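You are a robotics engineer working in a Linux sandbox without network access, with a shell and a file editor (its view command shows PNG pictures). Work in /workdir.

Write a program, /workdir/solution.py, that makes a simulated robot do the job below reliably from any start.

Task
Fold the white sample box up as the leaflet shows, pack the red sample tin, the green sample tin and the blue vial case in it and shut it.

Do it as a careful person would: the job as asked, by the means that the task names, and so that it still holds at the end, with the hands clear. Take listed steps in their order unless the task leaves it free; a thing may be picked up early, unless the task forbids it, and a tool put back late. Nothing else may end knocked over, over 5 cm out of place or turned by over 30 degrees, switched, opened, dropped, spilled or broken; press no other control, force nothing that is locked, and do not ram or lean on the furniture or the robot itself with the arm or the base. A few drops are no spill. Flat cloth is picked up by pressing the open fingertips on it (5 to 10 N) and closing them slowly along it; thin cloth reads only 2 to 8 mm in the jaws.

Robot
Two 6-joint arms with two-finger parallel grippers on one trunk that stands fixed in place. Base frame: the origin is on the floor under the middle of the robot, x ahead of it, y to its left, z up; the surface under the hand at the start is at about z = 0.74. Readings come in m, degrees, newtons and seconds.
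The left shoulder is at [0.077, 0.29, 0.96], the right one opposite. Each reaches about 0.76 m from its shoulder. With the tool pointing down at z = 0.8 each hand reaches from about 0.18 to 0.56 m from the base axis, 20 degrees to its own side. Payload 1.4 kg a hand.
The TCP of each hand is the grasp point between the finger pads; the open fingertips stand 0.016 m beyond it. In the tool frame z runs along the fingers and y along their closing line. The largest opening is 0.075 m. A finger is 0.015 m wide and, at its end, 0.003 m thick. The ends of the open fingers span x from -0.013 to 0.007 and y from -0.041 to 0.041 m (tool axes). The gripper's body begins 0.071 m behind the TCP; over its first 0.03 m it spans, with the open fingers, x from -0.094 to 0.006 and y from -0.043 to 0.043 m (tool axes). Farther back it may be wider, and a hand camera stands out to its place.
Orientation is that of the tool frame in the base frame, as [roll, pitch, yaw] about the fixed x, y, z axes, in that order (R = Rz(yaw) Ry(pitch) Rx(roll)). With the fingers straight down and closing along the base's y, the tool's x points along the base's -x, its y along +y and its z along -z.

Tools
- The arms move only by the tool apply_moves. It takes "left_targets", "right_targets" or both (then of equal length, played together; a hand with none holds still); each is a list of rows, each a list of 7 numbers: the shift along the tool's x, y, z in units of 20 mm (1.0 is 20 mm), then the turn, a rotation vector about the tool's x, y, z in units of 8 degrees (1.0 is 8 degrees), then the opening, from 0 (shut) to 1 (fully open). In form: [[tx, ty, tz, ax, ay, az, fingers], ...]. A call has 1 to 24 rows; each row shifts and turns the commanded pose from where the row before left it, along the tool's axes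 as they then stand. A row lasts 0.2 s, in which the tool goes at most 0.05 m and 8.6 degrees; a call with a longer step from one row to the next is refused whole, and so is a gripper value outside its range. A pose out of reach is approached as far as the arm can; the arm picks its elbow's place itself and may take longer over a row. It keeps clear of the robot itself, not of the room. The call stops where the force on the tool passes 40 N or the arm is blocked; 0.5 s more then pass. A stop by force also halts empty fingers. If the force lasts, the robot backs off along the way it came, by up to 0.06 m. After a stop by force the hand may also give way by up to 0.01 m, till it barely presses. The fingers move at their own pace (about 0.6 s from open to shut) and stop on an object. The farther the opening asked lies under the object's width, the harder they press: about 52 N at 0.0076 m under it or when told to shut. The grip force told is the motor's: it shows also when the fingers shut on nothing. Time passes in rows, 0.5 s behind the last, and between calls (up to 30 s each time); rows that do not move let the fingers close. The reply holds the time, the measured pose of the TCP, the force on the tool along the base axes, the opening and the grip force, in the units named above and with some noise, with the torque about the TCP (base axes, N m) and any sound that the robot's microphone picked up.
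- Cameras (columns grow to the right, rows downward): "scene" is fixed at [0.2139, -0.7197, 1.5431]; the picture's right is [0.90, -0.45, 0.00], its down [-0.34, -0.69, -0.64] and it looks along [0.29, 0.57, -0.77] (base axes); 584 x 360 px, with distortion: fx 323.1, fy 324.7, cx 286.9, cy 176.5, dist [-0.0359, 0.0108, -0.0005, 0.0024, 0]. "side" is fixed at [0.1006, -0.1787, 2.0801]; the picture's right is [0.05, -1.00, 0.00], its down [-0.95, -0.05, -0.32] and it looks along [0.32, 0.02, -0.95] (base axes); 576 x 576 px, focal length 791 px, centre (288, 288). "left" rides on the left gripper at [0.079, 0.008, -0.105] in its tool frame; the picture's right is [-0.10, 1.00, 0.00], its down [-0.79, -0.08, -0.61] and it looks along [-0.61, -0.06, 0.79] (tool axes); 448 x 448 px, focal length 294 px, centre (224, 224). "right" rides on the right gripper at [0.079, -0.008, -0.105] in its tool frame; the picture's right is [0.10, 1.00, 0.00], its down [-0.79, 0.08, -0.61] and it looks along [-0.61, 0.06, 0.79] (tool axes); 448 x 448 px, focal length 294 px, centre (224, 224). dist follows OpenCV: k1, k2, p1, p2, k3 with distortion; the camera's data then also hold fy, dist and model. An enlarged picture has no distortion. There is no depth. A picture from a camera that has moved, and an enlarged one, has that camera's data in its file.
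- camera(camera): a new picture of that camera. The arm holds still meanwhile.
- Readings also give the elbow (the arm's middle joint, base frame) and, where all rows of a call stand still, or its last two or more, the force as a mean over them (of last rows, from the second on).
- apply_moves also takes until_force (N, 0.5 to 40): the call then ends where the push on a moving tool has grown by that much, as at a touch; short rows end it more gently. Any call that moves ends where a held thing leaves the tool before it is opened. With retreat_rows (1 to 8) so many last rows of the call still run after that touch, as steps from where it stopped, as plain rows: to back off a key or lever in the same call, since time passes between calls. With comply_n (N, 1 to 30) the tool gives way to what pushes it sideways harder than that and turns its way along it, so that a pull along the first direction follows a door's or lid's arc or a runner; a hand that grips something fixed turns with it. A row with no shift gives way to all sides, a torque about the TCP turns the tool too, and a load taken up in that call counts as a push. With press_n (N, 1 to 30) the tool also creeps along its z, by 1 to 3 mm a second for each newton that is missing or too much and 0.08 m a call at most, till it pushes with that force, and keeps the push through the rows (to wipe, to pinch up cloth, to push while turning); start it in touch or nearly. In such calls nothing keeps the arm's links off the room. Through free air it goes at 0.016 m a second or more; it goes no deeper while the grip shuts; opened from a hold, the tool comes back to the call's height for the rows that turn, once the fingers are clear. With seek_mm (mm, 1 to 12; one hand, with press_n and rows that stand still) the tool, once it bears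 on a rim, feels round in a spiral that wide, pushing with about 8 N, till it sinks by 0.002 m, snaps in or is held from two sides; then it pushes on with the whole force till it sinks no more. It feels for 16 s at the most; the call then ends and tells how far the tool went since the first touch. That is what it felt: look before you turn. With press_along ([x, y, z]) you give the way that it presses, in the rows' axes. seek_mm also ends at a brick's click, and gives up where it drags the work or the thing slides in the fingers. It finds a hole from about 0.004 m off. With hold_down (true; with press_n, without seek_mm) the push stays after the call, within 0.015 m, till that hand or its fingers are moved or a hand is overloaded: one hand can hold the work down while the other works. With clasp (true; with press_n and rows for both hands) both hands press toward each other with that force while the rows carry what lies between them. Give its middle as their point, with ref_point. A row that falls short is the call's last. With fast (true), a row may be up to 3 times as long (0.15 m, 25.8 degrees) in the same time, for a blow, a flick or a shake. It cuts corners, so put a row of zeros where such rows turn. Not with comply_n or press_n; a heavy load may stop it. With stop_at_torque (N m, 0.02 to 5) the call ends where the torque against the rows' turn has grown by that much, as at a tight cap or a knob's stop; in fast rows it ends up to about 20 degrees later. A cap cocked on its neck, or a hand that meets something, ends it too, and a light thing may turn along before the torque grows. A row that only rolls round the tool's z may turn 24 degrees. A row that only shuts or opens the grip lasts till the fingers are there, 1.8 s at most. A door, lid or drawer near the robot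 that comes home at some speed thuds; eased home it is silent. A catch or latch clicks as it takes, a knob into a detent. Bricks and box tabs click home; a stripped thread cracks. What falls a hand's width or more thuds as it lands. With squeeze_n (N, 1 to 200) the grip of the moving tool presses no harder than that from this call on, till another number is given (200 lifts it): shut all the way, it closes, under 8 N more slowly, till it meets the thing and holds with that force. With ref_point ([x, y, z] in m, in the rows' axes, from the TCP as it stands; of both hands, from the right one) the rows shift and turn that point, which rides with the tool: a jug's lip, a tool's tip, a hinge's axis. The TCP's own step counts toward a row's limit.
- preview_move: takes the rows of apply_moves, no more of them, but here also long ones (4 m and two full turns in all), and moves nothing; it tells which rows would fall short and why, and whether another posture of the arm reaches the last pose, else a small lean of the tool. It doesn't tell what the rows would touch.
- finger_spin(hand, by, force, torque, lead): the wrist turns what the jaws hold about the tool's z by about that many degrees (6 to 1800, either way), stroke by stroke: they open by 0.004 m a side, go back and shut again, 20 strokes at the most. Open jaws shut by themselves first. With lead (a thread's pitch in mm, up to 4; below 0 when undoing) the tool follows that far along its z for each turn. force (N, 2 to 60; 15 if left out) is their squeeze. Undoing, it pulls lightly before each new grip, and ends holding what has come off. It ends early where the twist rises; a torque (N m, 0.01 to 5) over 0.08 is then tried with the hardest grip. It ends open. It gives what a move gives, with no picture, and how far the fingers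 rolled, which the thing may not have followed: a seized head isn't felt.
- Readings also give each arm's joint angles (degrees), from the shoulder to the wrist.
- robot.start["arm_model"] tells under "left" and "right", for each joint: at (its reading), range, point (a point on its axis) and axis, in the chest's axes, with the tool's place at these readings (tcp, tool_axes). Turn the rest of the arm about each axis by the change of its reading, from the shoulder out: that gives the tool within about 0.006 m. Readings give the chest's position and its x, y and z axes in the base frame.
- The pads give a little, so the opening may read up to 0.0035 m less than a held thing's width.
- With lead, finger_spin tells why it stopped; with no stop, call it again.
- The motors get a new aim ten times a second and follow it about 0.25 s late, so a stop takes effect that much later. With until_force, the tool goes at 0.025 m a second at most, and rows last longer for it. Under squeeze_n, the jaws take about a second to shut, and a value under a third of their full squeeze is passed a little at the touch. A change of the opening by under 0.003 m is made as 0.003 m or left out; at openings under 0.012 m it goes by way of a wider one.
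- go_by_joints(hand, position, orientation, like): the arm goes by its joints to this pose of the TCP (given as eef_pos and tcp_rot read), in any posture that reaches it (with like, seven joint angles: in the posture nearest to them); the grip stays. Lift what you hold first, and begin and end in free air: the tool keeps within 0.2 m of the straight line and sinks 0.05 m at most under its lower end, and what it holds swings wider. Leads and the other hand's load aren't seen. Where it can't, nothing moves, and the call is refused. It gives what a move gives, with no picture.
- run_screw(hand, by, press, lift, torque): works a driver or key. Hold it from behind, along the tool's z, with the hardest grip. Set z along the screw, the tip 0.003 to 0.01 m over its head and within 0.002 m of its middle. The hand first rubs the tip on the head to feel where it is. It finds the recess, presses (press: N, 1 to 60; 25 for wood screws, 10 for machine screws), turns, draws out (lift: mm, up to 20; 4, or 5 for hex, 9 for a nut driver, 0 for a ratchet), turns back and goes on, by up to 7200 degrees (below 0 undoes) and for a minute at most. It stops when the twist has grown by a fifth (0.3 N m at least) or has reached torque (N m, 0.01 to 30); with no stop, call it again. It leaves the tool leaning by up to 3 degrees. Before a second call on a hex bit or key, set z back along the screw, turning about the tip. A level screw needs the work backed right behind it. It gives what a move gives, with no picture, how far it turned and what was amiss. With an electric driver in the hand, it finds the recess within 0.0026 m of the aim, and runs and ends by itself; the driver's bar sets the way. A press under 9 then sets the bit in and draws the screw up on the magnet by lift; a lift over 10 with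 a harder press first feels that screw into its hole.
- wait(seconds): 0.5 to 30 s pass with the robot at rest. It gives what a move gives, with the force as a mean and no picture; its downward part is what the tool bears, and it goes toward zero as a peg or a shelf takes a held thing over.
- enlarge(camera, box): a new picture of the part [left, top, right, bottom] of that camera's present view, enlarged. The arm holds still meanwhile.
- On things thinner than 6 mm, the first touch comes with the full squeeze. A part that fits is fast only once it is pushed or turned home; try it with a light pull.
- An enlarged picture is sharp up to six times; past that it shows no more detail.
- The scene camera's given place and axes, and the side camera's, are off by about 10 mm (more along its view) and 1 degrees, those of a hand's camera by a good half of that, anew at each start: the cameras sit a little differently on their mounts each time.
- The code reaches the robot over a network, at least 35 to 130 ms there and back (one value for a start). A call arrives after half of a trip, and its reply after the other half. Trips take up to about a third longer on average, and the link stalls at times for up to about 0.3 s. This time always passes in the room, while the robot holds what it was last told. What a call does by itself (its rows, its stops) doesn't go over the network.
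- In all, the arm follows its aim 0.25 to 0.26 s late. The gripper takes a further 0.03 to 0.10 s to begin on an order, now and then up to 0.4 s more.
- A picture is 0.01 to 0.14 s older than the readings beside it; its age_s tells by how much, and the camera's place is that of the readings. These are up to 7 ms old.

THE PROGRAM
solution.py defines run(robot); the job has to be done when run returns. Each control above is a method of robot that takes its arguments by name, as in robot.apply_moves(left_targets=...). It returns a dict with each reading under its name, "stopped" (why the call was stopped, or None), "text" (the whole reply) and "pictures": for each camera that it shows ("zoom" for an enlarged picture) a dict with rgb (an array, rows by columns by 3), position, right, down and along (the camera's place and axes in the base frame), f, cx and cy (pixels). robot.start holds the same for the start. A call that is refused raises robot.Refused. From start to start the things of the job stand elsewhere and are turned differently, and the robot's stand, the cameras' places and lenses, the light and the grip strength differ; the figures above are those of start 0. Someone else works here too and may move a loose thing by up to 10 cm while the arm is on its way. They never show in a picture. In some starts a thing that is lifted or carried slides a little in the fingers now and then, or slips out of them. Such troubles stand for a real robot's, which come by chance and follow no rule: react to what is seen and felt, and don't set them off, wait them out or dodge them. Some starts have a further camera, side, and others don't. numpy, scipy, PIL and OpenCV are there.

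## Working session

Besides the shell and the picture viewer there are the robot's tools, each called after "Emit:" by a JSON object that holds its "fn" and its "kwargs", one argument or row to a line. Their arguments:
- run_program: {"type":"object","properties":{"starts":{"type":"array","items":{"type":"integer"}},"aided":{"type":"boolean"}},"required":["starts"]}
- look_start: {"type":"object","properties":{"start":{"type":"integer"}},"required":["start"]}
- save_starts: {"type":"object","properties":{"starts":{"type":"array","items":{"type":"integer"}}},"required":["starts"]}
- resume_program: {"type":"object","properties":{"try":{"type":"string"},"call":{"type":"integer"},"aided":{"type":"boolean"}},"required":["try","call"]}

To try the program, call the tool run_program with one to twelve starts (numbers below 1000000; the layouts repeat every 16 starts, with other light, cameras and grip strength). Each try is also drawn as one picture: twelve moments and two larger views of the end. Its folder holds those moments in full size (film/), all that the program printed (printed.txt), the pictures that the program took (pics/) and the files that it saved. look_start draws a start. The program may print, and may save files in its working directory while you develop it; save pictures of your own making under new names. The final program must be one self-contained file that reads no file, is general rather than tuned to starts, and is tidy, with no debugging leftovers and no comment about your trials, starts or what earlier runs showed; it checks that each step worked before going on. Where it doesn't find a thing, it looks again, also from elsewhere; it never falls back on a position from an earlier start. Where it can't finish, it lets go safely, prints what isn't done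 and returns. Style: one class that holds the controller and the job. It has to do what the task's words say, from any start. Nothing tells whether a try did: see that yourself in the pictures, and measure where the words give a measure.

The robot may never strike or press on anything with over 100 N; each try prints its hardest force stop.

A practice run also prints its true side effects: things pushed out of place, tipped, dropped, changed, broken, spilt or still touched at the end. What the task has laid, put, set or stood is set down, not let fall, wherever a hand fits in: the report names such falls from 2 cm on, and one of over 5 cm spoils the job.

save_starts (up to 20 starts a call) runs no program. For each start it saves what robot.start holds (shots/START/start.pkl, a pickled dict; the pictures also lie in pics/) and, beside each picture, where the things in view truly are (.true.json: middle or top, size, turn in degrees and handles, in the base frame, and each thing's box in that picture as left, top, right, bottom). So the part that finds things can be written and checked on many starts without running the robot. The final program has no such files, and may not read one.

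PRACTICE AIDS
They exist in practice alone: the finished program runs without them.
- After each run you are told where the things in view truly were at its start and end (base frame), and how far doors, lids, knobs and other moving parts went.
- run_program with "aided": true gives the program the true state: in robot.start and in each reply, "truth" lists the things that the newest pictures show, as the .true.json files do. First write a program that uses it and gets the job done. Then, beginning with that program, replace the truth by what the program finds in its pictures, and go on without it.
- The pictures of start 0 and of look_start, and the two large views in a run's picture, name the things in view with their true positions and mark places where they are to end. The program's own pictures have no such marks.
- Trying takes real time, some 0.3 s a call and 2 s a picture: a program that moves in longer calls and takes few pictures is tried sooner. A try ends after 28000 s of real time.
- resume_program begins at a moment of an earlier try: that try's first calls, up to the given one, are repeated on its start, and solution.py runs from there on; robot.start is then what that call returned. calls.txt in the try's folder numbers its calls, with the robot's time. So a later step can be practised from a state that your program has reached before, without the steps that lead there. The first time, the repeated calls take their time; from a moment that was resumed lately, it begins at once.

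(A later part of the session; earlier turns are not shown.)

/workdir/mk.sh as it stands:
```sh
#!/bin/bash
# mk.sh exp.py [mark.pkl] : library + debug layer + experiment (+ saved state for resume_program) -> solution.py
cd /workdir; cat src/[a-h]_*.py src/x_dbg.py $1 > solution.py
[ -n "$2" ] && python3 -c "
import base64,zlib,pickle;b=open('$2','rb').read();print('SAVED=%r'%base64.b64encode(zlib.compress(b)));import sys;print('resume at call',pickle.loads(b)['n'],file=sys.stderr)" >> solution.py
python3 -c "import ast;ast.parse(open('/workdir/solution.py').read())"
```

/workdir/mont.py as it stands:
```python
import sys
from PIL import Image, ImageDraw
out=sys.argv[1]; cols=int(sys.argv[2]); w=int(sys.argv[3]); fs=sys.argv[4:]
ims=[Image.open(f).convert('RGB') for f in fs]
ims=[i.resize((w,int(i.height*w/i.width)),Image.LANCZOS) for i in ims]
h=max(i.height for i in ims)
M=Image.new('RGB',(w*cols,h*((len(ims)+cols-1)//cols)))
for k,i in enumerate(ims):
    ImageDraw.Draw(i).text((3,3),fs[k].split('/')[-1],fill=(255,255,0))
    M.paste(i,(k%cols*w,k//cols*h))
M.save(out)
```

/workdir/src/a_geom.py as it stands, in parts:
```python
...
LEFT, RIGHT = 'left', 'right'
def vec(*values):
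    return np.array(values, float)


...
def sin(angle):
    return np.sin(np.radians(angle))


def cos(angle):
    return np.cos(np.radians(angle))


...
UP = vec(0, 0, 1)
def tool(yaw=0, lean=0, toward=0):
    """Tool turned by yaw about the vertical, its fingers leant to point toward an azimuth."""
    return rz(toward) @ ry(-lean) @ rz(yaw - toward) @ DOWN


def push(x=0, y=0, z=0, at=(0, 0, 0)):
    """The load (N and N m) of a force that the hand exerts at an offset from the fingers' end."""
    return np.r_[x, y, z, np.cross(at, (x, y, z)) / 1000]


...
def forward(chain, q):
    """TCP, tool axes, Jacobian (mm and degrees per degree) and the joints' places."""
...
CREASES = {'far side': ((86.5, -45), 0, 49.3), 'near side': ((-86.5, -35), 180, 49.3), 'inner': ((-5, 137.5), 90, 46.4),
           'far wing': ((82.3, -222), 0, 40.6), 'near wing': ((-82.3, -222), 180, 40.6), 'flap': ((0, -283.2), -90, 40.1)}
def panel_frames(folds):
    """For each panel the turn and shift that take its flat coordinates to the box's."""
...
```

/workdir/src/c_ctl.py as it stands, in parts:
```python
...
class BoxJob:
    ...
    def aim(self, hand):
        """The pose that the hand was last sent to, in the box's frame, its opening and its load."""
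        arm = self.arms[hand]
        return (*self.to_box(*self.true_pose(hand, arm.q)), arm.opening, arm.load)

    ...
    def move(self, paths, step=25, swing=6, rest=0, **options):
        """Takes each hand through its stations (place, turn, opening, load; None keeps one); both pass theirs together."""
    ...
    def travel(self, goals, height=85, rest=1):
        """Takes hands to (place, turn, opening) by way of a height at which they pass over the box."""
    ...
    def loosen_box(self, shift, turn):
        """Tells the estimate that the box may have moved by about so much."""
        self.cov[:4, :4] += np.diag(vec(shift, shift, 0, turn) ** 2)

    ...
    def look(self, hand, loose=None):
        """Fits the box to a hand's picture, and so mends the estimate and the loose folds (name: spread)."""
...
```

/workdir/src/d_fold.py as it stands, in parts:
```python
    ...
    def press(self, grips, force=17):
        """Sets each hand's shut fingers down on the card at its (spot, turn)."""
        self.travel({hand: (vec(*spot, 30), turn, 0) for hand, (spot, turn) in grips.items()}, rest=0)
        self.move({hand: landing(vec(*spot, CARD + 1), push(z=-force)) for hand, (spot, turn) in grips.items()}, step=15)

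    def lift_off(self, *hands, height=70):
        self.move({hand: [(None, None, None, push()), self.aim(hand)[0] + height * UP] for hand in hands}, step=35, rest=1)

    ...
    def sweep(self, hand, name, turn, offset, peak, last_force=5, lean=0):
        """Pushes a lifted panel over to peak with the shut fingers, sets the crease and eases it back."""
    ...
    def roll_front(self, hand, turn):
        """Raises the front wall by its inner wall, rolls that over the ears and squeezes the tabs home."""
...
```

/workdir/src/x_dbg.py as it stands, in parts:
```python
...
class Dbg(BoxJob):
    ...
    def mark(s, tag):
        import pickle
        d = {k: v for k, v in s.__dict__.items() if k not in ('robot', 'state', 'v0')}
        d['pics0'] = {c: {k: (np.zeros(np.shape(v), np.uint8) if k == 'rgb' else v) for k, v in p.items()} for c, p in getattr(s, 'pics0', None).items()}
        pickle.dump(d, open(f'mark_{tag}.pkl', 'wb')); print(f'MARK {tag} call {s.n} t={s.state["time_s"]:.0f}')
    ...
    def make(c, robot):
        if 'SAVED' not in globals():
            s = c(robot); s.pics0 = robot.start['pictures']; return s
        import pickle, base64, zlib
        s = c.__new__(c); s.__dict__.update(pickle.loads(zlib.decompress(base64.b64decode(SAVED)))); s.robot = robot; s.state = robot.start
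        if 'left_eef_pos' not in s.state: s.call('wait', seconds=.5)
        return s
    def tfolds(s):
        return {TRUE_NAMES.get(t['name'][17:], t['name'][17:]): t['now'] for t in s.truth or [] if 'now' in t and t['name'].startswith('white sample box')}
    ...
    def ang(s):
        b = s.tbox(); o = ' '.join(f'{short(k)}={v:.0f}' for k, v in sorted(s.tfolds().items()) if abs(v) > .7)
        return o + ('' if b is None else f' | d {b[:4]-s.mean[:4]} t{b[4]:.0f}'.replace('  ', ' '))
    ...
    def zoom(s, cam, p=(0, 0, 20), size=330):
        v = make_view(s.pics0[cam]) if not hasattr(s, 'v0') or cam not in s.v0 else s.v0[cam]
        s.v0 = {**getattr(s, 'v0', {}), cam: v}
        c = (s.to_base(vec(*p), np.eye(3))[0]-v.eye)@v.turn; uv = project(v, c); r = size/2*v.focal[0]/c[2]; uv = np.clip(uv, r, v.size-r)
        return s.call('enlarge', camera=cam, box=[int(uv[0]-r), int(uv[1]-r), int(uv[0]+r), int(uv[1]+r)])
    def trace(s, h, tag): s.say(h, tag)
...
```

```bash
cd /workdir; cat src/d_fold.py src/x_dbg.py; cat exp/g8.py; cat exp/g6.py; cat exp/f2.py; cat off.py
```

```text
    # ------------------------------------------------------------ moving the blank

    def press(self, grips, force=17):
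        """Sets each hand's shut fingers down on the card at its (spot, turn)."""
        self.travel({hand: (vec(*spot, 30), turn, 0) for hand, (spot, turn) in grips.items()}, rest=0)
        self.move({hand: landing(vec(*spot, CARD + 1), push(z=-force)) for hand, (spot, turn) in grips.items()}, step=15)

    def lift_off(self, *hands, height=70):
        self.move({hand: [(None, None, None, push()), self.aim(hand)[0] + height * UP] for hand in hands}, step=35, rest=1)

    def drag(self, hand, spot, goal, turn=None):
        """Slides the box to goal (x, y in the base frame) under fingertips that are pressed on it at spot."""
        spot, shift = vec(*spot, CARD), vec(*(goal[:2] - self.mean[:2]), 0) @ self.box_frame()[1]
        along = shift / norm(shift)
        turn = tool(-self.mean[3]) if turn is None else turn
        self.travel({hand: (spot + 25 * UP, turn, FULL_OPENING)})
        self.move({hand: [*landing(spot, push(z=-14)), (None, None, None, push(*(5 * along[:2]), -14)), spot + 1.05 * shift]},
                  step=12, rest=1)
        moved = self.tip(hand)[0] - spot
        self.lift_off(hand)
        self.mean[:2] += (self.box_frame()[1] @ moved)[:2]
        self.loosen_box(4 + .08 * norm(shift), 2 + .03 * norm(shift))

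    # ------------------------------------------------------------ folding

    def pinch(self, hand, name):
        """Lifts a flat panel's edge well off the table with one hand.

        One pad is closed against the panel's edge while the other fingertip, pressed on the card, slides
        just over the crease. The hand then rolls about the crease and takes the panel along.
        """
        spot, outward, length = CREASES[name]
        out, hinge, span = rz(outward)[:, 0], vec(*spot, CARD), length - 5

        def station(inset, lean, width, opening=None, force=19, share=1., inward=0):
            along = out * cos(lean) + UP * sin(lean)
            return (hinge - inset * out + along * width / 2, tool((outward + 90) % 180, lean, outward) @ ry(-skew),
                    opening or width, push(*(-force * UP - inward * along), at=-along * width / 2 * share))

        for roll, skew in ((54, 0), (54, 8), (50, 8), (50, 16), (46, 16), (46, 24), (42, 24), (38, 24)):
            if self.leeway(hand, station(10, -3, length + 15), station(-3, roll, span)) > 4:
                break
        for tilt in (-2, -.5, -3.5, -1.5, 1):
            down = station(10, tilt, length + 15, share=.2)
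            self.travel({hand: (down[0] + 55 * UP, down[1], FULL_OPENING)}, height=85 if tilt == -2 else 55)
            self.look(hand)
            self.move({hand: [(down[0] + 25 * UP, *down[1:3]), *landing(down[0], down[3])]}, step=15)
            self.move({hand: [station(min(10, width - length + 2), tilt, width, share=.2)
                              for width in np.linspace(length + 15, span, 6)[1:]]}, rest=1)
            self.move({hand: [station(-3, tilt, span, span + 4, share=.7)]}, rest=1)
            self.move({hand: [station(-3, tilt, span, span - 8, share=.7, inward=4)]}, rest=4, squeeze_n=10)
            self.trace(hand, f'bite {name} {roll} {skew} {tilt}')
            lean = 0
            if self.width(hand) > length - 7.5 and self.grip(hand) > 4:
                lean = roll
                self.move({hand: [station(-3, part, span, span - 8, inward=4) for part in np.linspace(tilt, roll, 25)[1:]]})
                self.call('wait', seconds=1.5)
                self.trace(hand, 'roll')
            held = lean and self.grip(hand) > 3.5
            self.move({hand: [station(-5, lean, span + 8, FULL_OPENING, 10), station(-5, lean, FULL_OPENING, force=10),
                              station(-5, lean / 2, FULL_OPENING, force=0), (down[0] + 60 * UP, down[1])]},
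                      step=35, swing=8, rest=1, squeeze_n=200)
            self.loosen_box(4, 1)
            if held:
                self.folds[name] = set_angle(roll) - 2
                return True
        return False

    def sweep(self, hand, name, turn, offset, peak, last_force=5, lean=0):
        """Pushes a lifted panel over to peak with the shut fingers, sets the crease and eases it back."""
        spot, outward, length = CREASES[name]
        out, hinge, angle = rz(outward)[:, 0], vec(*spot, CARD / 2), self.folds[name]
        grip = np.clip(length * sin(angle) - 6, 6, 12)

        def station(fold, share=1):
            along, normal = out * cos(fold) + UP * sin(fold), out * sin(fold) - UP * cos(fold)
            depth = np.interp(fold, (45, 75), (grip, 12)) if angle < 60 else 7
            force = share * np.interp(fold, (30, 60, 135, max(peak, 136)), (5 if angle < 30 else 0, 1.5, 4.5, last_force))
            if fold < 90:
                return hinge + length * along + CARD / 2 * normal - depth * UP + offset * out, turn, 0, push(*(-force * out))
            return (hinge + (length - depth) * along + (CARD / 2 + offset * sin(fold)) * normal,
                    rot(np.cross(UP, out) * np.interp(fold, (90, 135), (0, lean))) @ turn, 0, push(*(-force * normal)))

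        start = station(angle, 0)[0]
        self.travel({hand: (start + 14 * out + 55 * UP, turn, 0)})
        self.look(hand, {name: 3})
        self.move({hand: [start + 14 * out + 12 * UP, start + 14 * out + 5 * UP, start + 14 * out]}, step=15, rest=1)
        self.move({hand: [start, *(station(fold) for fold in np.linspace(angle, peak, int((peak - angle) / 9) + 2))]}, step=8)
        self.call('wait', seconds=4.5 if peak > 120 else 2)
        self.trace(hand, 'peak')
        back = set_angle(peak) - 20
        self.move({hand: [*(station(fold, 0) for fold in np.linspace(peak, back, 7)), station(back, 0)[0] + 8 * out + 45 * UP]}, step=15)
        self.loosen_box(3, 1.5)
        self.folds[name] = set_angle(peak)

    def carry(self, hand, side, *goals):
        """Takes the box by a raised side wall and slides it through goals (x, y, yaw in the base frame)."""
        spot, outward, _ = CREASES[side]
        out = rz(outward)[:, 0]
        place, turn = vec(*spot, 22), tool(90) @ ry(-12)
        self.travel({hand: (place + 6 * out + 50 * UP, turn, 60)})
        self.look(hand, {side: 5})
        self.move({hand: [place + 6 * out, (place + 2 * out, None, 25), (place, None, 0)]}, step=12, rest=4, squeeze_n=45)
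        self.trace(hand, 'gripped')
        start, poses = self.mean[[0, 1, 3]], []
        for goal in goals:
            count = int(max(norm(goal[:2] - start[:2]) / 15, abs(goal[2] - start[2]) / 3)) + 1
            poses, start = [*poses, *np.linspace(start, goal, count + 1)[1:]], goal
        self.move({hand: [self.to_box(vec(x, y, self.mean[2]) + rz(yaw) @ (place + 2 * UP), rz(yaw) @ turn) for x, y, yaw in poses]}, rest=2)
        self.mean[[0, 1, 3]] = goals[-1]
        self.loosen_box(5, 2)
        self.move({hand: [(place + 3 * out, None, 20), (place + 8 * out, None, 50), (), place + 8 * out + 60 * UP]}, rest=1)
        self.look(hand, {side: 5})

    def fold_ear(self, hand, which, end, peak=152):
        """Takes an ear by its faces and turns it in about its crease, while the side wall stays upright."""
        side, ear = which + ' side', f'{which} {end} ear'
        across, along = 1 if which == 'far' else -1, 1 if end == 'front' else -1

        def spot(fold, radius=38):
            return vec(across * (86.5 - radius * sin(fold)), along * (78.2 + radius * cos(fold)), 31)

        def station(fold, opening, rise=0):
            return spot(fold) + rise * UP, tool(across * along * (fold - 90)) @ ry(-14 * (across > 0) * fold / peak), opening

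        first = next((fold for fold in (0, 8, 16) if self.leeway(hand, station(fold, 0)) > 4), 24)
        inward = (spot(first + 1) - spot(first - 1)) / norm(spot(first + 1) - spot(first - 1))
        around = spot(self.folds[ear] - 24, 44) + 24 * inward
        self.travel({hand: (around + 50 * UP, station(first, 0)[1], 48)})
        self.look(hand, {side: 3, ear: 5})
        self.move({hand: [around + 8 * UP, around]}, step=12, rest=1)
        self.move({hand: [((around + spot(first)) / 2, None, 30), station(first, 12)]}, step=8, rest=1)
        self.clench(hand, 0, 18)
        self.trace(hand, 'ear held')
        held = self.width(hand) > 1.8
        if held:
            self.move({hand: [station(fold, 0) for fold in np.linspace(first, peak, 18)[1:]]}, swing=8)
            self.call('wait', seconds=4)
            self.trace(hand, 'ear peak')
            held = self.width(hand) > 1.5
            self.move({hand: [station(fold, 0) for fold in np.linspace(peak, 92, 8)[1:]]}, swing=8)
        place = self.aim(hand)[0]
        self.move({hand: [(None, None, 25), (), place + 30 * UP, place + 60 * UP]}, rest=1, squeeze_n=200)
        self.folds[ear] = set_angle(peak) if held else self.folds[ear]
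        self.loosen_box(2, 1)
        return held

    def roll_front(self, hand, turn):
        """Raises the front wall by its inner wall, rolls that over the ears and squeezes the tabs home."""
        lifted = self.folds['top']

        def station(front, top, inner, depth, opening, force):
            """One fingertip on the inner wall's outer face, the other that opening farther forward."""
            frame, total = panel_frames({'front': front, 'top': top, 'inner': inner})['inner'], front + top + inner
            if total < 90:
                place, along = frame[0] @ vec(0, 183.9, 0) + frame[1] + vec(0, 3.5, -depth), vec(0, -1, 0)
            else:
                place, along = frame[0] @ vec(0, 183.9 - depth, 0) + frame[1], vec(0, -sin(total), cos(total))
                place = place + vec(0, np.interp(total, (150, 210), (3, 0)), 0)
            opening = opening if opening > 0 else 83.1 - opening - place[1]
            return place + (0, opening / 2, 0), turn, opening, push(*(force * along))

        grip = np.clip(53.3 * sin(lifted) - 6, 6, 10)
        path = [station(96 * part, lifted + (60 - lifted) * part, 10 * min(1, 3 * part), np.interp(part, (.2, .5), (grip, 10)),
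                        np.interp(part, (.15, .75), (.1, 60)), 3) for part in np.linspace(0, 1, 17)]
        self.travel({hand: (path[0][0] + (0, 14, 30), turn, 0)}, rest=0)
        self.move({hand: [path[0][0] + (0, 14, 0)]}, step=12, rest=1)
        self.move({hand: path}, step=10)
        self.trace(hand, 'over')
        self.move({hand: [station(95, top, 12, 9, -gap, force) for top, gap, force in ((70, 14, 3), (80, 12, 4), (88, 10, 5))]}, step=8, rest=1)
        self.trace(hand, 'flat')
        self.move({hand: [station(93, 88, inner, 9, -gap, 7) for inner, gap in ((22, 8), (32, 6), (42, 4))]}, step=8, rest=1)
        self.trace(hand, 'down')
        self.move({hand: [station(91, 88, inner, 9, -gap, 6) for inner, gap in ((54, 2), (66, .1))]}, step=8, rest=1)
        self.trace(hand, 'down')
        self.move({hand: [station(90, 90, 78, 9, -.1, 4), (*station(90, 90, 90, 9, -.1, 0)[:2], 9, push(z=-3))]}, step=8, rest=1)
        self.trace(hand, 'down')
        self.clench(hand, 0)
        self.trace(hand, 'squeezed')
        self.move({hand: [(None, None, 30, push())]}, rest=2)
        self.trace(hand, 'open')
        self.move({hand: [self.aim(hand)[0] + 80 * UP]})
        self.folds.update({'front': 90, 'top': 90, 'inner': 90, 'far side': 90, 'near side': 90, 'far front ear': 90, 'near front ear': 90})


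np.set_printoptions(precision=1, suppress=True, linewidth=200)
TRUE_NAMES = {'right side': 'near side', 'left side': 'far side', 'right back ear': 'near back ear', 'left back ear': 'far back ear',
  'right front ear': 'near front ear', 'left front ear': 'far front ear', 'front wall': 'front', 'wall top': 'top', 'inner wall': 'inner',
  'back wall': 'back', 'lid': 'lid', 'right lid wing': 'near wing', 'left lid wing': 'far wing', 'lid flap': 'flap'}
def short(n): return ''.join(w[0] for w in n.split()) if ' ' in n else n
class Dbg(BoxJob):
    n = 0; truth = None
    def call(s, control, **k):
        r = BoxJob.call(s, control, **k); s.n += 1; s.truth = r.get('truth', s.truth)
        if 'left_eef_pos' in r:
            for l in r['text'].split('\n'):
                if l.strip() and not l.startswith(('time_s', 'left_', 'right_', 'chest', 'left joints', 'right joints')): print('   MSG', s.n, l[:200])
            if control == 'apply_moves':
                with open('log.txt', 'a') as f:
                    for h, a in s.arms.items():
                        q = s.read_joints(h); J = forward(a.chain, q)[2]; qc = inverse(a.chain, *a.command, q, 5)[0]
                        tau = np.degrees(J[:3]).T@r[h+'_wrist_force']/1000+J[3:].T@r[h+'_torque']
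                        print(s.n, int(h == RIGHT), *np.round(np.r_[q, qc, tau, a.q, a.drag], 3), file=f)
        return r
    def mark(s, tag):
        import pickle
        d = {k: v for k, v in s.__dict__.items() if k not in ('robot', 'state', 'v0')}
        d['pics0'] = {c: {k: (np.zeros(np.shape(v), np.uint8) if k == 'rgb' else v) for k, v in p.items()} for c, p in getattr(s, 'pics0', None).items()}
        pickle.dump(d, open(f'mark_{tag}.pkl', 'wb')); print(f'MARK {tag} call {s.n} t={s.state["time_s"]:.0f}')
    @classmethod
    def make(c, robot):
        if 'SAVED' not in globals():
            s = c(robot); s.pics0 = robot.start['pictures']; return s
        import pickle, base64, zlib
        s = c.__new__(c); s.__dict__.update(pickle.loads(zlib.decompress(base64.b64decode(SAVED)))); s.robot = robot; s.state = robot.start
        if 'left_eef_pos' not in s.state: s.call('wait', seconds=.5)
        return s
    def tfolds(s):
        return {TRUE_NAMES.get(t['name'][17:], t['name'][17:]): t['now'] for t in s.truth or [] if 'now' in t and t['name'].startswith('white sample box')}
    def tbox(s):
        for t in s.truth or []:
            if t['name'] == 'white sample box': return vec(t['centre'][0]*1000, t['centre'][1]*1000, t['centre'][2]*1000-1.5, (t['yaw'] % 360)-180, t['tilt'])
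    def from_truth(s):
        s.truth = s.truth or s.robot.start['truth']; b = s.tbox(); s.mean[[0, 1, 3]] = b[[0, 1, 3]]; s.folds.update(s.tfolds())
        s.cov[:4, :] = 0; s.cov[:, :4] = 0; s.cov[:4, :4] = np.diag(vec(1, 1, .5, .5)**2)
    def ang(s):
        b = s.tbox(); o = ' '.join(f'{short(k)}={v:.0f}' for k, v in sorted(s.tfolds().items()) if abs(v) > .7)
        return o + ('' if b is None else f' | d {b[:4]-s.mean[:4]} t{b[4]:.0f}'.replace('  ', ' '))
    def say(s, h, tag=''):
        p, R = s.tip(h); a = s.aim(h)
        print(s.n, tag, h[0], p, 'e', p-a[0], 'r', rotvec(R@a[1].T), 'F', vec(*s.state[h+'_wrist_force'])@s.box_frame()[1], 'w', round(s.state[h+'_width']*1000, 1), 'g', round(s.state[h+'_grip_force']), s.ang())
    def look(s, h, loose=None, **k):
        p0, R0 = s.tip(h); f = BoxJob.look(s, h, loose, **k)
        if f is None: print(s.n, 'look', h, 'no eye'); return f
        p, R = s.tip(h)
        print(s.n, 'look', h[0], 'ok' if f.good else 'BAD', len(f.fitting), '/', len(f.shown), 'dp', p-p0, 'dr', rotvec(R@R0.T), ' '.join(f'{short(k)}={s.folds[k]:.0f}' for k in loose or {}))
        im = cv2.resize(np.ascontiguousarray(f.view.rgb[..., ::-1]), None, fx=2, fy=2, interpolation=cv2.INTER_CUBIC)
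        for pts, col, r in ((f.found.expected, (0, 0, 255), 6), (f.found.pixels, (0, 255, 0), 4)):
            for u in pts: cv2.circle(im, tuple(int(round(a)) for a in ((u+.5)*2-.5)*4), r, col, -1, cv2.LINE_AA, 2)
        cv2.imwrite(f'fit{s.n:03d}.jpg', im)
        return f
    def zoom(s, cam, p=(0, 0, 20), size=330):
        v = make_view(s.pics0[cam]) if not hasattr(s, 'v0') or cam not in s.v0 else s.v0[cam]
        s.v0 = {**getattr(s, 'v0', {}), cam: v}
        c = (s.to_base(vec(*p), np.eye(3))[0]-v.eye)@v.turn; uv = project(v, c); r = size/2*v.focal[0]/c[2]; uv = np.clip(uv, r, v.size-r)
        return s.call('enlarge', camera=cam, box=[int(uv[0]-r), int(uv[1]-r), int(uv[0]+r), int(uv[1]+r)])
    def trace(s, h, tag): s.say(h, tag)
    def to_standard(s, S=(395, -50, 0)):
        S = vec(*S); s.from_truth(); y0 = s.mean[3]
        s.travel({LEFT: (s.to_box(vec(330, 300, 900), DOWN)[0], tool(-y0), 75), RIGHT: (vec(-20, -40, 80), tool(-y0), 75)}, rest=3); s.look(RIGHT)
        for it in range(6):
            now = s.mean[[0, 1, 3]]; d = S-now
            if norm(d[:2]) < 10 and abs(d[2]) < 4: break
            s.drag(RIGHT, (0, -45), now+d*(*[min(1, 130/norm(d[:2]))]*2, min(1, 16/abs(d[2]))))
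            s.look(RIGHT); print('   box', s.mean[:4], s.ang())


def run(robot):
    s = Dbg.make(robot); R = RIGHT; L = LEFT; hand = L; turn = tool(0, 26, 180); self = s; X = -58
    s.folds.update(s.tfolds())
    s.lift_off(R); s.press({R: ((-45, -30), tool(0, 30, 80))})
    lifted = self.folds['inner']

    def station(front, top, inner, depth, opening, force):
        frame, total = panel_frames({'front': front, 'top': top, 'inner': inner})['inner'], front + top + inner
        if total < 90:
            place, along = frame[0] @ vec(X, 185, 0) + frame[1] + vec(0, 3.5, -depth), vec(0, -1, 0)
        else:
            place, along = frame[0] @ vec(X, 183.9 - depth, 0) + frame[1], vec(0, -sin(total), cos(total))
            place = place + vec(0, np.interp(total, (150, 210), (3, 0)), 0)
        opening = opening if opening > 0 else 83.1 - opening - place[1]
        return place + (0, opening / 2, 0), turn, opening, push(*(force * along))

    grip = np.clip(46.4 * sin(lifted) - 6, 6, 10)
    path = [station(97 * part, 13 * min(1, 3 * part), lifted + (58 - lifted) * part, np.interp(part, (.2, .5), (grip, 10)),
                    np.interp(part, (.15, .75), (.1, 58)), np.interp(part, (.1, .5), (3, 3))) for part in np.linspace(0, 1, 17)]
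    self.travel({hand: (path[0][0] + (0, 14, 60), turn, 0)}, rest=1); s.look(L)
    self.move({hand: [path[0][0] + (0, 14, 12), path[0][0] + (0, 14, 5), path[0][0] + (0, 14, 0)]}, step=15, rest=1, squeeze_n=200)
    self.move({hand: path}, step=10)
    self.trace(hand, 'over')
    self.move({hand: [station(96, 13, inner, 9, -gap, force) for inner, gap, force in ((70, 14, 4), (80, 12, 4), (90, 10, 5))]}, step=8, rest=1)
    self.trace(hand, 'flat')
    self.move({hand: [station(94, 13, inner, 9, -gap, force) for inner, gap, force in ((100, 8, 6), (110, 6, 7), (120, 4, 7))]}, step=8, rest=1)
    self.trace(hand, 'down')
    self.move({hand: [(vec(X, 73, 24), turn, 22, push(z=-5))]}, rest=1); s.trace(L, 'down')
    self.move({hand: [(vec(X, 78, 24), turn, 0, push(z=-3))]}, rest=4); s.trace(L, 'squeezed'); s.mark('squeezed')
    self.move({hand: [(None, None, 13)]}, rest=3); s.trace(L, 'eased')
    for z, f in ((20, 6), (16, 12), (14, 18), (12, 24)):
        s.move({L: [(vec(X, 76, z), turn, 13, push(z=-f, at=(110, 0, 35)))]}, step=6, rest=2); s.trace(L, 'press')
    s.zoom('scene', (0, 80, 50), 300)
    for k in range(2):
        self.move({hand: [(None, None, 0)]}, rest=4); s.trace(L, 'squeezed')
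        self.move({hand: [(None, None, 13)]}, rest=3); s.trace(L, 'eased')
    self.move({hand: [(None, None, 30, push())]}, rest=2)
    self.trace(hand, 'open')
    self.move({hand: [self.aim(hand)[0] + 60 * UP, (vec(0, 80, 100), tool(0), 75)]})
    s.folds.update(s.tfolds())
    s.look(L); print(s.ang()); s.zoom('side', (0, 60, 20), 300)
    s.mark('front')


def run(robot):
    s = Dbg.make(robot); R = RIGHT; L = LEFT
    for nm in ('near side', 'near wing', 'far wing', 'flap'):
        print(s.pinch(R, nm))
    s.travel({R: (vec(0, -220, 100), tool(0), 75)}); s.mark('pre')
    print(s.pinch(L, 'top')); s.mark('pinched')
    s.press({L: ((0, 60), tool(0, 30, -70))})
    s.sweep(R, 'near side', tool(80, 3, 0), 4, 154, 16); s.look(R, {'near side': 5}); print(s.ang())
    s.folds.update(s.tfolds())
    s.sweep(R, 'far side', tool(0, 18, 50), 8, 156, 19, 20); s.look(R, {'far side': 5}); print(s.ang()); s.mark('sides')
    s.folds.update(s.tfolds())
    for which in ('far', 'near'):
        s.fold_ear(R, which, 'back')
    s.lift_off(L); s.travel({L: (vec(0, 220, 110), tool(0), 75)})
    s.drag(R, (0, 0), vec(380, -5), tool(0)); s.look(R); print(s.ang())
    s.travel({R: (vec(0, -60, 80), tool(0, 30, 70), 0)}); s.look(R)
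    s.press({R: ((0, -30), tool(0, 30, 70))})
    for which in ('far', 'near'):
        s.fold_ear(L, which, 'front')
    s.look(L); print(s.ang()); s.mark('ears')
    s.folds.update(s.tfolds())
    s.roll_front(L, tool(0))
    s.look(L); print(s.ang()); s.zoom('side', (0, 60, 20), 300)
    s.mark('front')


def run(robot):
    s = Dbg.make(robot); R = RIGHT; L = LEFT
    s.from_truth(); y0 = s.mean[3]
    s.travel({L: (s.to_box(vec(330, 300, 900), DOWN)[0], tool(-y0), 75), R: (vec(-20, -40, 80), tool(-y0), 75)}, rest=3); s.look(R)
    print(s.pinch(R, 'far side'))
    s.travel({L: (vec(0, 110, 80), tool(0, 25, -60), 75)}, rest=2); s.look(L)
    s.press({L: ((0, 60), tool(0, 30, -70))})
    s.sweep(R, 'far side', tool(0, 18, 50), 8, 147, 11); s.look(R, {'far side': 5}); print(s.ang())
    s.lift_off(L); s.travel({L: (vec(0, 250, 110), tool(0), 75)})
    s.carry(R, 'far side', vec(400, -60, 0)); print(s.ang()); s.mark('carried')
    for nm in ('near side', 'near wing', 'far wing', 'flap'):
        print(s.pinch(R, nm))
    s.travel({R: (vec(0, -220, 100), tool(0), 75)})
    print(s.pinch(L, 'inner')); s.mark('pinched')
    s.press({L: ((0, 60), tool(0, 30, -70))})
    s.sweep(R, 'near side', tool(80, 10, 0), 4, 147, 11); s.look(R, {'near side': 5}); print(s.ang()); s.mark('sides')
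    s.folds.update(s.tfolds())
    for which in ('far', 'near'):
        s.fold_ear(R, which, 'back')
    s.lift_off(L); s.travel({L: (vec(0, 220, 110), tool(0), 75)})
    s.drag(R, (0, 0), vec(380, -5), tool(0)); s.look(R); print(s.ang())
    s.travel({R: (vec(0, -60, 80), tool(0, 30, 70), 0)}); s.look(R)
    s.press({R: ((0, -30), tool(0, 30, 70))})
    for which in ('far', 'near'):
        s.fold_ear(L, which, 'front')
    s.look(L); print(s.ang()); s.mark('ears')
import os,sys,glob,pickle,json
os.chdir('/workdir')
exec(''.join(open(_f).read() for _f in sorted(glob.glob('src/[a-h]_*.py'))))
np.set_printoptions(precision=1,suppress=True,linewidth=200)
def loadpic(f):
    f=f.rsplit('.',1)[0]; j=json.load(open(f+'.json')); j['rgb']=cv2.imread(f+'.png')[...,::-1]; return j
LAY=np.load('layouts.npy')
def tile(ims,cols,w,out='v/a.png'):
    ims=[cv2.resize(i,(w,int(i.shape[0]*w/i.shape[1])),interpolation=cv2.INTER_AREA) for i in ims]; h=max(i.shape[0] for i in ims)
    M=np.zeros((h*((len(ims)+cols-1)//cols),w*cols,3),np.uint8)
    for k,i in enumerate(ims): M[k//cols*h:k//cols*h+i.shape[0],k%cols*w:k%cols*w+w]=i
    cv2.imwrite(out,M)
ST=pickle.load(open('shots/1/start.pkl','rb'))
CH={h:make_chain(ST['arm_model'][h],vec(*ST['chest position'])) for h in (LEFT,RIGHT)}
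def reach(h,box,p,T,q=None):
    "joint angles and the least margin to a limit (deg); box=(x,y,yaw)"
    B=rz(box[2]); P=vec(box[0],box[1],740)+B@p; T=B@T; c=CH[h]
    q,m=inverse(c,P-T@TIP,T,c.at if q is None else q,30)
    if m>1 or q[2]<2: return q,-99
    return q,min((q-c.range[0]).min(),(c.range[1]-q).min(),(q[2]-25)/2)
```

```bash
cd /workdir; ls runs/055_start15 runs/055_start15/pics; ls v | head -50; ls exp; tail -30 runs/055_start15/printed.txt; cat last.sh
```

```text
runs/055_start15:
calls.txt
film
film.png
fit163.jpg
fit182.jpg
log.txt
mark_front.pkl
mark_squeezed.pkl
pics
printed.txt
solution.py

runs/055_start15/pics:
203_left.json
203_left.png
208_left.json
208_left.png
221_zoom.json
221_zoom.png
229_left.json
229_left.png
230_zoom.json
230_zoom.png
a.png
all_scene.png
all_side.png
b.png
c.png
rect.png
e1.py
e2.py
e3.py
f1.py
f2.py
f3.py
f4.py
g1.py
g2.py
g3.py
g4.py
g5.py
g6.py
g7.py
g8.py
h1.py
p1.py
p10.py
p2.py
p3.py
p4.py
p5.py
p6.py
p7.py
p8.py
p9.py
q1.py
q2.py
q3.py
q4.py
r1.py
r2.py
r3.py
r4.py
s1.py
163 look l ok 110 / 178 dp [-0.2  0.2 -0.5] dr [0.  0.1 0.1] 
165 over l [-57.1  72.   66.7] e [0.9 2.9 1. ] r [-0.5 -0.   0.4] F [-5.5  5.3  3.9] w 58.1 g 0 fbe=77 ffe=91 fs=83 front=91 inner=63 nbe=74 nfe=91 ns=84 top=15 | d [ 0.7 4.4 -0.6 1. ] t0
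166 flat l [-56.9  73.2  41.1] e [ 1.3  7.6 -5. ] r [ 1.4 -0.5 -0.5] F [0.8 0.  4.3] w 54.0 g 0 fbe=77 ffe=91 fs=83 front=91 inner=104 nbe=74 nfe=91 ns=84 top=15 | d [ 0.7 4.4 -0.6 1. ] t0
167 down l [-56.1  72.5  34.6] e [1.9 4.2 4. ] r [ 0.5 -0.5 -1. ] F [ 0.3 -4.4  8. ] w 37.6 g 2 fbe=77 ffe=90 fs=84 front=90 inner=115 nbe=74 nfe=90 ns=84 top=16 | d [ 0.7 4.4 -0.6 1. ] t0
168 down l [-56.2  70.2  33.5] e [ 1.8 -3.   9.6] r [-1.9  0.6  0.5] F [ 5.7 -1.6 11.4] w 23.9 g 14 fbe=77 ffe=90 fs=85 front=90 inner=118 nbe=74 nfe=90 ns=85 top=21 | d [ 0.7 4.4 -0.6 1. ] t0
169 squeezed l [-56.7  74.3  34. ] e [ 1.7 -3.6 10.6] r [-2.3  0.2  0.2] F [ 5.8 -1.7  6.9] w 14.8 g 29 fbe=77 ffe=90 fs=86 front=90 inner=123 nbe=74 nfe=90 ns=86 top=33 | d [ 0.7 4.4 -0.6 1. ] t0
MARK squeezed call 169 t=412
170 eased l [-57.3  74.9  33.8] e [ 1.1 -3.1 10.4] r [-2.2  0.3  0.3] F [ 2.4 -0.4  4.4] w 14.8 g 11 fbe=77 ffe=90 fs=87 front=90 inner=125 nbe=74 nfe=90 ns=87 top=32 | d [ 0.7 4.4 -0.6 1. ] t0
171 press l [-58.3  75.6  32.7] e [-0.9 -2.4 12.4] r [-1.5  1.   0.8] F [ 0.7  2.3 10.5] w 14.4 g 9 fbe=77 ffe=90 fs=87 front=90 inner=125 nbe=74 nfe=90 ns=87 top=35 | d [ 0.7 4.4 -0.6 1. ] t0
172 press l [-61.2  75.9  24.6] e [-3.2 -0.1  8.6] r [-1.1  2.2  1. ] F [ 3.3  2.4 14.8] w 14.4 g 8 fbe=77 ffe=90 fs=87 front=90 inner=124 nbe=74 nfe=90 ns=87 top=42 | d [ 0.7 4.4 -0.6 1. ] t0
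173 press l [-62.6  76.3  22.2] e [-5.   0.5  8.1] r [-0.8  2.4  0.9] F [ 6.2 -0.4 22.4] w 14.1 g 7 fbe=77 ffe=90 fs=87 front=90 inner=122 nbe=74 nfe=90 ns=87 top=45 | d [ 0.7 4.4 -0.6 1. ] t0
174 press l [-62.6  76.7  16.6] e [-4.6  0.7  4.6] r [ 0.   1.3 -0.1] F [ 2.7  0.2 28.8] w 13.7 g 3 fbe=77 ffe=90 fs=88 front=90 inner=102 nbe=74 nfe=90 ns=88 top=70 | d [ 0.7 4.4 -0.6 1. ] t0
176 squeezed l [-62.8  79.1  16.7] e [-4.8  3.1  4.6] r [ 0.1  1.2 -1. ] F [ 3.2 -1.4 29.5] w 8.7 g 52 fbe=77 ffe=90 fs=88 front=90 inner=108 nbe=74 nfe=90 ns=88 top=73 | d [ 0.7 4.4 -0.6 1. ] t0
   MSG 177 heard: click, click
177 eased l [-62.6  78.3  12.6] e [-4.6  2.3  0.6] r [ 0.9  0.7 -0. ] F [-1.2  1.3 28.4] w 12.5 g 0 fbe=77 ffe=90 fs=89 front=90 inner=91 nbe=74 nfe=90 ns=89 top=90 | d [ 0.7 4.4 -0.6 1. ] t0
178 squeezed l [-62.9  79.1  12.6] e [-4.9  3.1  0.6] r [ 0.9  0.7 -0.9] F [ 1.   0.7 29.1] w 8.7 g 52 fbe=77 ffe=90 fs=89 front=90 inner=91 nbe=74 nfe=90 ns=89 top=90 | d [ 0.7 4.4 -0.6 1. ] t0
179 eased l [-62.7  79.1  13. ] e [-4.7  3.1  1. ] r [ 1.5  0.6 -0.3] F [-1.2  2.  28.8] w 12.5 g 0 fbe=77 ffe=90 fs=89 front=90 inner=89 nbe=74 nfe=90 ns=89 top=91 | d [ 0.7 4.4 -0.6 1. ] t0
180 open l [-59.2  77.2  19.5] e [-1.2  1.2  7.5] r [0.9 0.4 0.7] F [-1.8  2.2 -0.5] w 29.6 g 0 fbe=77 ffe=90 fs=89 front=89 inner=89 nbe=74 nfe=90 ns=89 top=90 | d [ 0.7 4.4 -0.6 1. ] t0
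182 look l BAD 19 / 53 dp [ 0.  0. -0.] dr [ 0. -0. -0.] 
fbe=77 ffe=90 fs=89 front=89 inner=89 nbe=74 nfe=90 ns=89 top=90 | d [ 0.7 4.4 -0.6 1. ] t0
MARK front call 183 t=430
#!/bin/bash
# last.sh [cols] [w]: montage of the newest run's pictures
d=$(ls -dt /workdir/runs/* | head -1); python3 /workdir/mont.py /workdir/v/a.png ${1:-4} ${2:-400} $(ls $d/pics/*.png | grep -v /000_); echo $d
```

View /workdir/start0/pics/000_side.png

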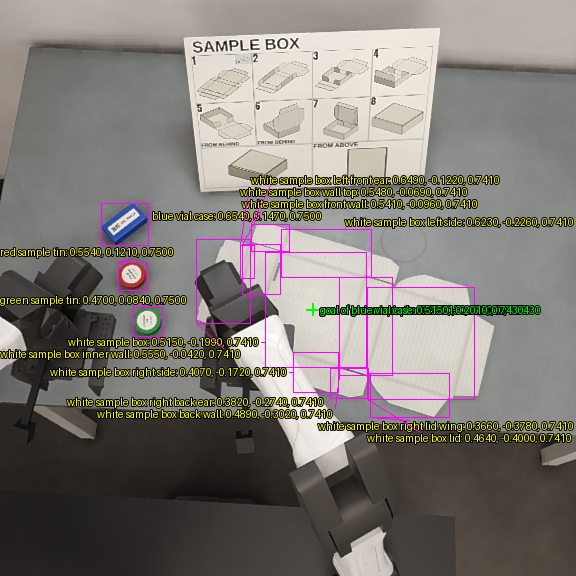

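View /workdir/runs/055_start15/pics/230_zoom.png

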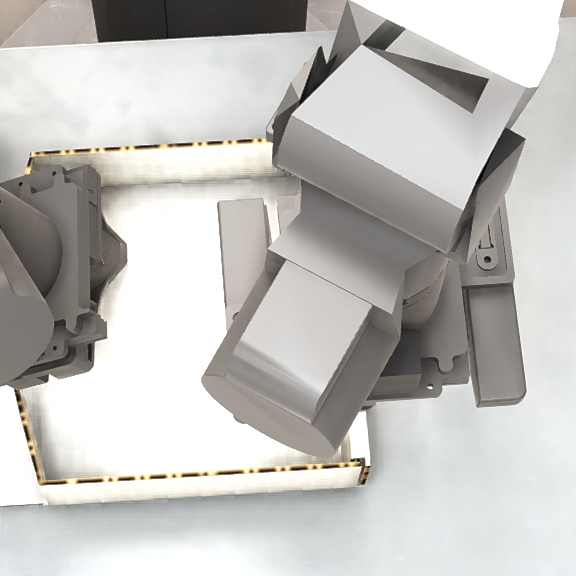

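```bash
cd /workdir; python3 - <<'E'
import cv2
im=cv2.imread('start0/pics/000_side.png'); print(im.shape)
E
ls runs/00[2-6]*/pics | head -40; cat shots/15/pics/000_side.true.json | head -c 3500
```

```text
(576, 576, 3)
runs/002_start0/pics:
000_left.json
000_left.png
000_right.json
000_right.png
000_scene.json
000_scene.png
000_side.json
000_side.png
001_zoom.json
001_zoom.png
002_zoom.json
002_zoom.png
003_zoom.json
003_zoom.png
004_zoom.json
004_zoom.png
005_zoom.json
005_zoom.png
006_zoom.json
006_zoom.png
007_zoom.json
007_zoom.png
008_zoom.json
008_zoom.png
009_zoom.json
009_zoom.png
010_zoom.json
010_zoom.png
011_zoom.json
011_zoom.png
013_zoom.json
013_zoom.png
014_zoom.json
014_zoom.png
015_zoom.json
015_zoom.png
016_zoom.json
016_zoom.png
017_side.json
{"time_s": 0.0, "things": [{"name": "white sample box", "centre": [0.353, -0.045, 0.741], "size": [0.173, 0.163, 0.003], "yaw": -172.0, "tilt": 0, "foot_top_z": [0.74, 0.743], "box": [204, 238, 319, 354]}, {"name": "red sample tin", "centre": [0.588, 0.24, 0.75], "size": [0.049, 0.049, 0.021], "yaw": 145.0, "tilt": 0, "foot_top_z": [0.74, 0.761], "box": [435, 410, 469, 443]}, {"name": "white sample box inside", "top": [0.353, -0.047, 0.743], "size": [0.146, 0.126], "yaw": -172.0}, {"name": "green sample tin", "centre": [0.267, 0.242, 0.75], "size": [0.049, 0.049, 0.021], "yaw": -108.0, "tilt": 0, "foot_top_z": [0.74, 0.761], "box": [411, 221, 441, 251]}, {"name": "blue vial case", "centre": [0.358, 0.295, 0.75], "size": [0.075, 0.042, 0.021], "yaw": -3.0, "tilt": 0, "foot_top_z": [0.74, 0.761], "box": [449, 261, 481, 307]}, {"name": "white sample box right side", "centre": [0.243, -0.061, 0.741], "moves": "turns", "axis": [-0.14, 0.99, 0.0], "pivot": [0.267, -0.058, 0.741], "now": 0.0, "shut_open": [90.0, 0.0],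 "box": [201, 222, 296, 256]}, {"name": "white sample box right front ear", "centre": [0.228, 0.045, 0.741], "handles": [[0.229, 0.068, 0.741]], "moves": "turns", "axis": [0.99, 0.14, 0.0], "pivot": [0.231, 0.016, 0.741], "now": -0.0, "shut_open": [90.0, 0.0], "box": [295, 228, 329, 237]}, {"name": "white sample box front wall", "centre": [0.338, 0.06, 0.741], "moves": "turns", "axis": [0.99, 0.14, 0.0], "pivot": [0.341, 0.036, 0.741], "now": -0.0, "shut_open": [90.0, 0.0], "box": [298, 233, 349, 334]}, {"name": "white sample box wall top", "centre": [0.334, 0.088, 0.741], "moves": "turns", "axis": [0.99, 0.14, 0.0], "pivot": [0.334, 0.084, 0.741], "now": -0.0, "shut_open": [90.0, 0.0], "box": [326, 234, 352, 326]}, {"name": "white sample box inner wall", "centre": [0.33, 0.115, 0.741], "handles": [[0.327, 0.131, 0.741]], "moves": "turns", "axis": [0.99, 0.14, 0.0], "pivot": [0.333, 0.091, 0.741], "now": 0.0, "shut_open": [90.0, 0.0], "box": [330, 230, 380, 326]}, {"name": "white sample box right back ear", "centre": [0.258, -0.166, 0.741], "handles": [[0.266, -0.186, 0.741]], "moves": "turns", "axis": [-0.99, -0.14, 0.0], "pivot": [0.254, -0.139, 0.741], "now": 0.0, "shut_open": [90.0, 0.0], "box": [170, 231, 206, 261]}, {"name": "white sample box back wall", "centre": [0.368, -0.15, 0.741], "moves": "turns", "axis": [-0.99, -0.14, 0.0], "pivot": [0.365, -0.126, 0.741], "now": -0.0, "shut_open": [90.0, 0.0], "box": [175, 256, 221, 360]}, {"name": "white sample box left side", "centre": [0.463, -0.029, 0.741], "moves": "turns", "axis": [0.14, -0.99, 0.0], "pivot": [0.439, -0.033, 0.741], "now": 0.0, "shut_open": [90.0, 0.0], "box": [222, 334, 324, 383]}, {"name": "white sample box left front ear", "centre": [0.447, 0.077, 0.741], "handles": [[0.434, 0.098, 0.741]], "moves":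 "turns", "axis": [0.99, 0.14, 0.0], "pivot": [0.452, 0.048, 0.741], "now": -0.0, "shut_open": [90.0, 0.0], "box": [318, 329, 358, 362]}, {"name": "white sample box left back ear", "centre": [0.478, -0.134, 0.741], "handles": [[0.471, -0.156, 0.741]], "moves": "turns", "axis": [-0.99, -0.14, 0.0], "pivot": [0.475, -0.106, 0.741], "now": 0.0, "shut_open": [90.0, 0.0], "box": [189, 355, 227, 386]}, {"name": "white sample box right lid wing", "centre": [0.283, -0.268, 0.741], "handles": [[0.271, -0.281, 0.741]], "moves": "turns", "axis": [-0.14, 0.99, 0.0], "pivot": [0.302, -0.262, 0.741], "now": 0.0, "shut_open": [90.0, 0.0], "box": [90, 248, 172, 280]}]}
```

```bash
cd /workdir
python3 - <<'E'
import re
p='src/d_fold.py'; s=open(p).read()
i=s.index('    def roll_front(self')
s=s[:i]+'''    def roll_front(self, hand):
        """Raises the front wall by its inner wall, rolls that over the ears and presses the tabs home."""
        lifted, across, turn = self.folds['inner'], -58, tool(0, 26, 180)

        def station(front, top, inner, depth, opening, force):
            """One fingertip on the inner wall's outer face, the other that opening farther forward."""
            frame, total = panel_frames({'front': front, 'top': top, 'inner': inner})['inner'], front + top + inner
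            if total < 90:
                place, along = frame[0] @ vec(across, 185, 0) + frame[1] + vec(0, 3.5, -depth), vec(0, -1, 0)
            else:
                place, along = frame[0] @ vec(across, 183.9 - depth, 0) + frame[1], vec(0, -sin(total), cos(total))
                place = place + vec(0, np.interp(total, (150, 210), (3, 0)), 0)
            opening = opening if opening > 0 else 83.1 - opening - place[1]
            return place + (0, opening / 2, 0), turn, opening, push(*(force * along))

        grip = np.clip(46.4 * sin(lifted) - 6, 6, 10)
        path = [station(97 * part, 13 * min(1, 3 * part), lifted + (58 - lifted) * part, np.interp(part, (.2, .5), (grip, 10)),
                        np.interp(part, (.15, .75), (.1, 58)), 3) for part in np.linspace(0, 1, 17)]
        start = path[0][0] + (0, 14, 0)
        self.travel({hand: (start + 60 * UP, turn, 0)})
        self.look(hand)
        self.move({hand: [start + 12 * UP, start + 5 * UP, start]}, step=15, rest=1, squeeze_n=200)
        self.move({hand: path}, step=10)
        self.trace(hand, 'over')
        self.move({hand: [station(front, 13, inner, 9, -gap, force) for front, inner, gap, force in (
            (96, 70, 14, 4), (96, 80, 12, 4), (96, 90, 10, 5), (94, 100, 8, 6), (94, 110, 6, 7), (94, 120, 4, 7))]}, step=8, rest=1)
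        self.trace(hand, 'down')
        self.move({hand: [(vec(across, 73, 24), turn, 22, push(z=-5))]}, rest=1)
        heard = self.move({hand: [(vec(across, 78, 24), turn, 0, push(z=-3))]}, rest=4)
        heard += self.move({hand: [(None, None, 13)]}, rest=3)
        self.trace(hand, 'eased')
        # The gripper's body now lies over the middle of the ridge and presses it down.
        for height, force in ((20, 6), (16, 12), (14, 18), (12, 24), (12, 24), (11, 26), (10, 28)):
            heard += self.move({hand: [(vec(across, 76, height), turn, 13, push(z=-force, at=(110, 0, 35)))]}, step=6, rest=2)
            if force > 20:
                heard += self.move({hand: [(None, None, 0)]}, rest=4) + self.move({hand: [(None, None, 13)]}, rest=3)
            self.trace(hand, 'pressed')
            if heard.count('click') >= 2:
                break
        self.move({hand: [(None, None, 30, push())]}, rest=2)
        self.move({hand: [self.aim(hand)[0] + 60 * UP]})
        self.loosen_box(3, 1.5)
        if heard.count('click') < 2:
            return False
        self.folds.update(dict.fromkeys(('front', 'top', 'inner', 'far side', 'near side', 'far front ear', 'near front ear'), 89.5))
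        return True
'''
s=s.replace('''    def sweep(self, hand, name, turn, offset, peak, last_force=5, lean=0):
        """Pushes a lifted panel over to peak with the shut fingers, sets the crease and eases it back."""
        spot, outward, length = CREASES[name]
''','''    def sweep(self, hand, name, turn, offset, peak, last_force=5, lean=0, spot=None):
        """Pushes a lifted panel over to peak with the shut fingers, sets the crease and eases it back."""
        spot, outward, length = spot or CREASES[name][0], *CREASES[name][1:]
''')
open(p,'w').write(s)
E
cat > exp/i1.py <<'E'


def run(robot):
    s = Dbg.make(robot); R = RIGHT; L = LEFT
    s.folds.update(s.tfolds()); print(s.ang())
    s.lift_off(R); s.travel({R: (vec(0, -300, 110), tool(0), 75)}); s.look(R)
    s.travel({L: (vec(0, -60, 100), tool(0, 30, -70), 75)}); s.look(L)
    s.press({L: ((0, -150), tool(0, 32, -75))}); s.trace(L, 'hold'); s.mark('hold')
    s.sweep(R, 'near wing', tool(80, 10, 70), 4, 163, 9, 0, (-82.3, -215)); s.look(R, {'near wing': 5}); print(s.ang())
    s.sweep(R, 'far wing', tool(0, 18, 50), 8, 163, 9, 20, (82.3, -215)); s.look(R, {'far wing': 5}); print(s.ang())
    s.mark('wings')
    s.sweep(R, 'flap', tool(0, 10, 90), 3, 122, 5); s.look(R, {'flap': 5}); print(s.ang())
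    s.zoom('scene', (0, -150, 30), 400)
    s.mark('flap')
E
./mk.sh exp/i1.py runs/055_start15/mark_front.pkl
```

```text
resume at call 183
```

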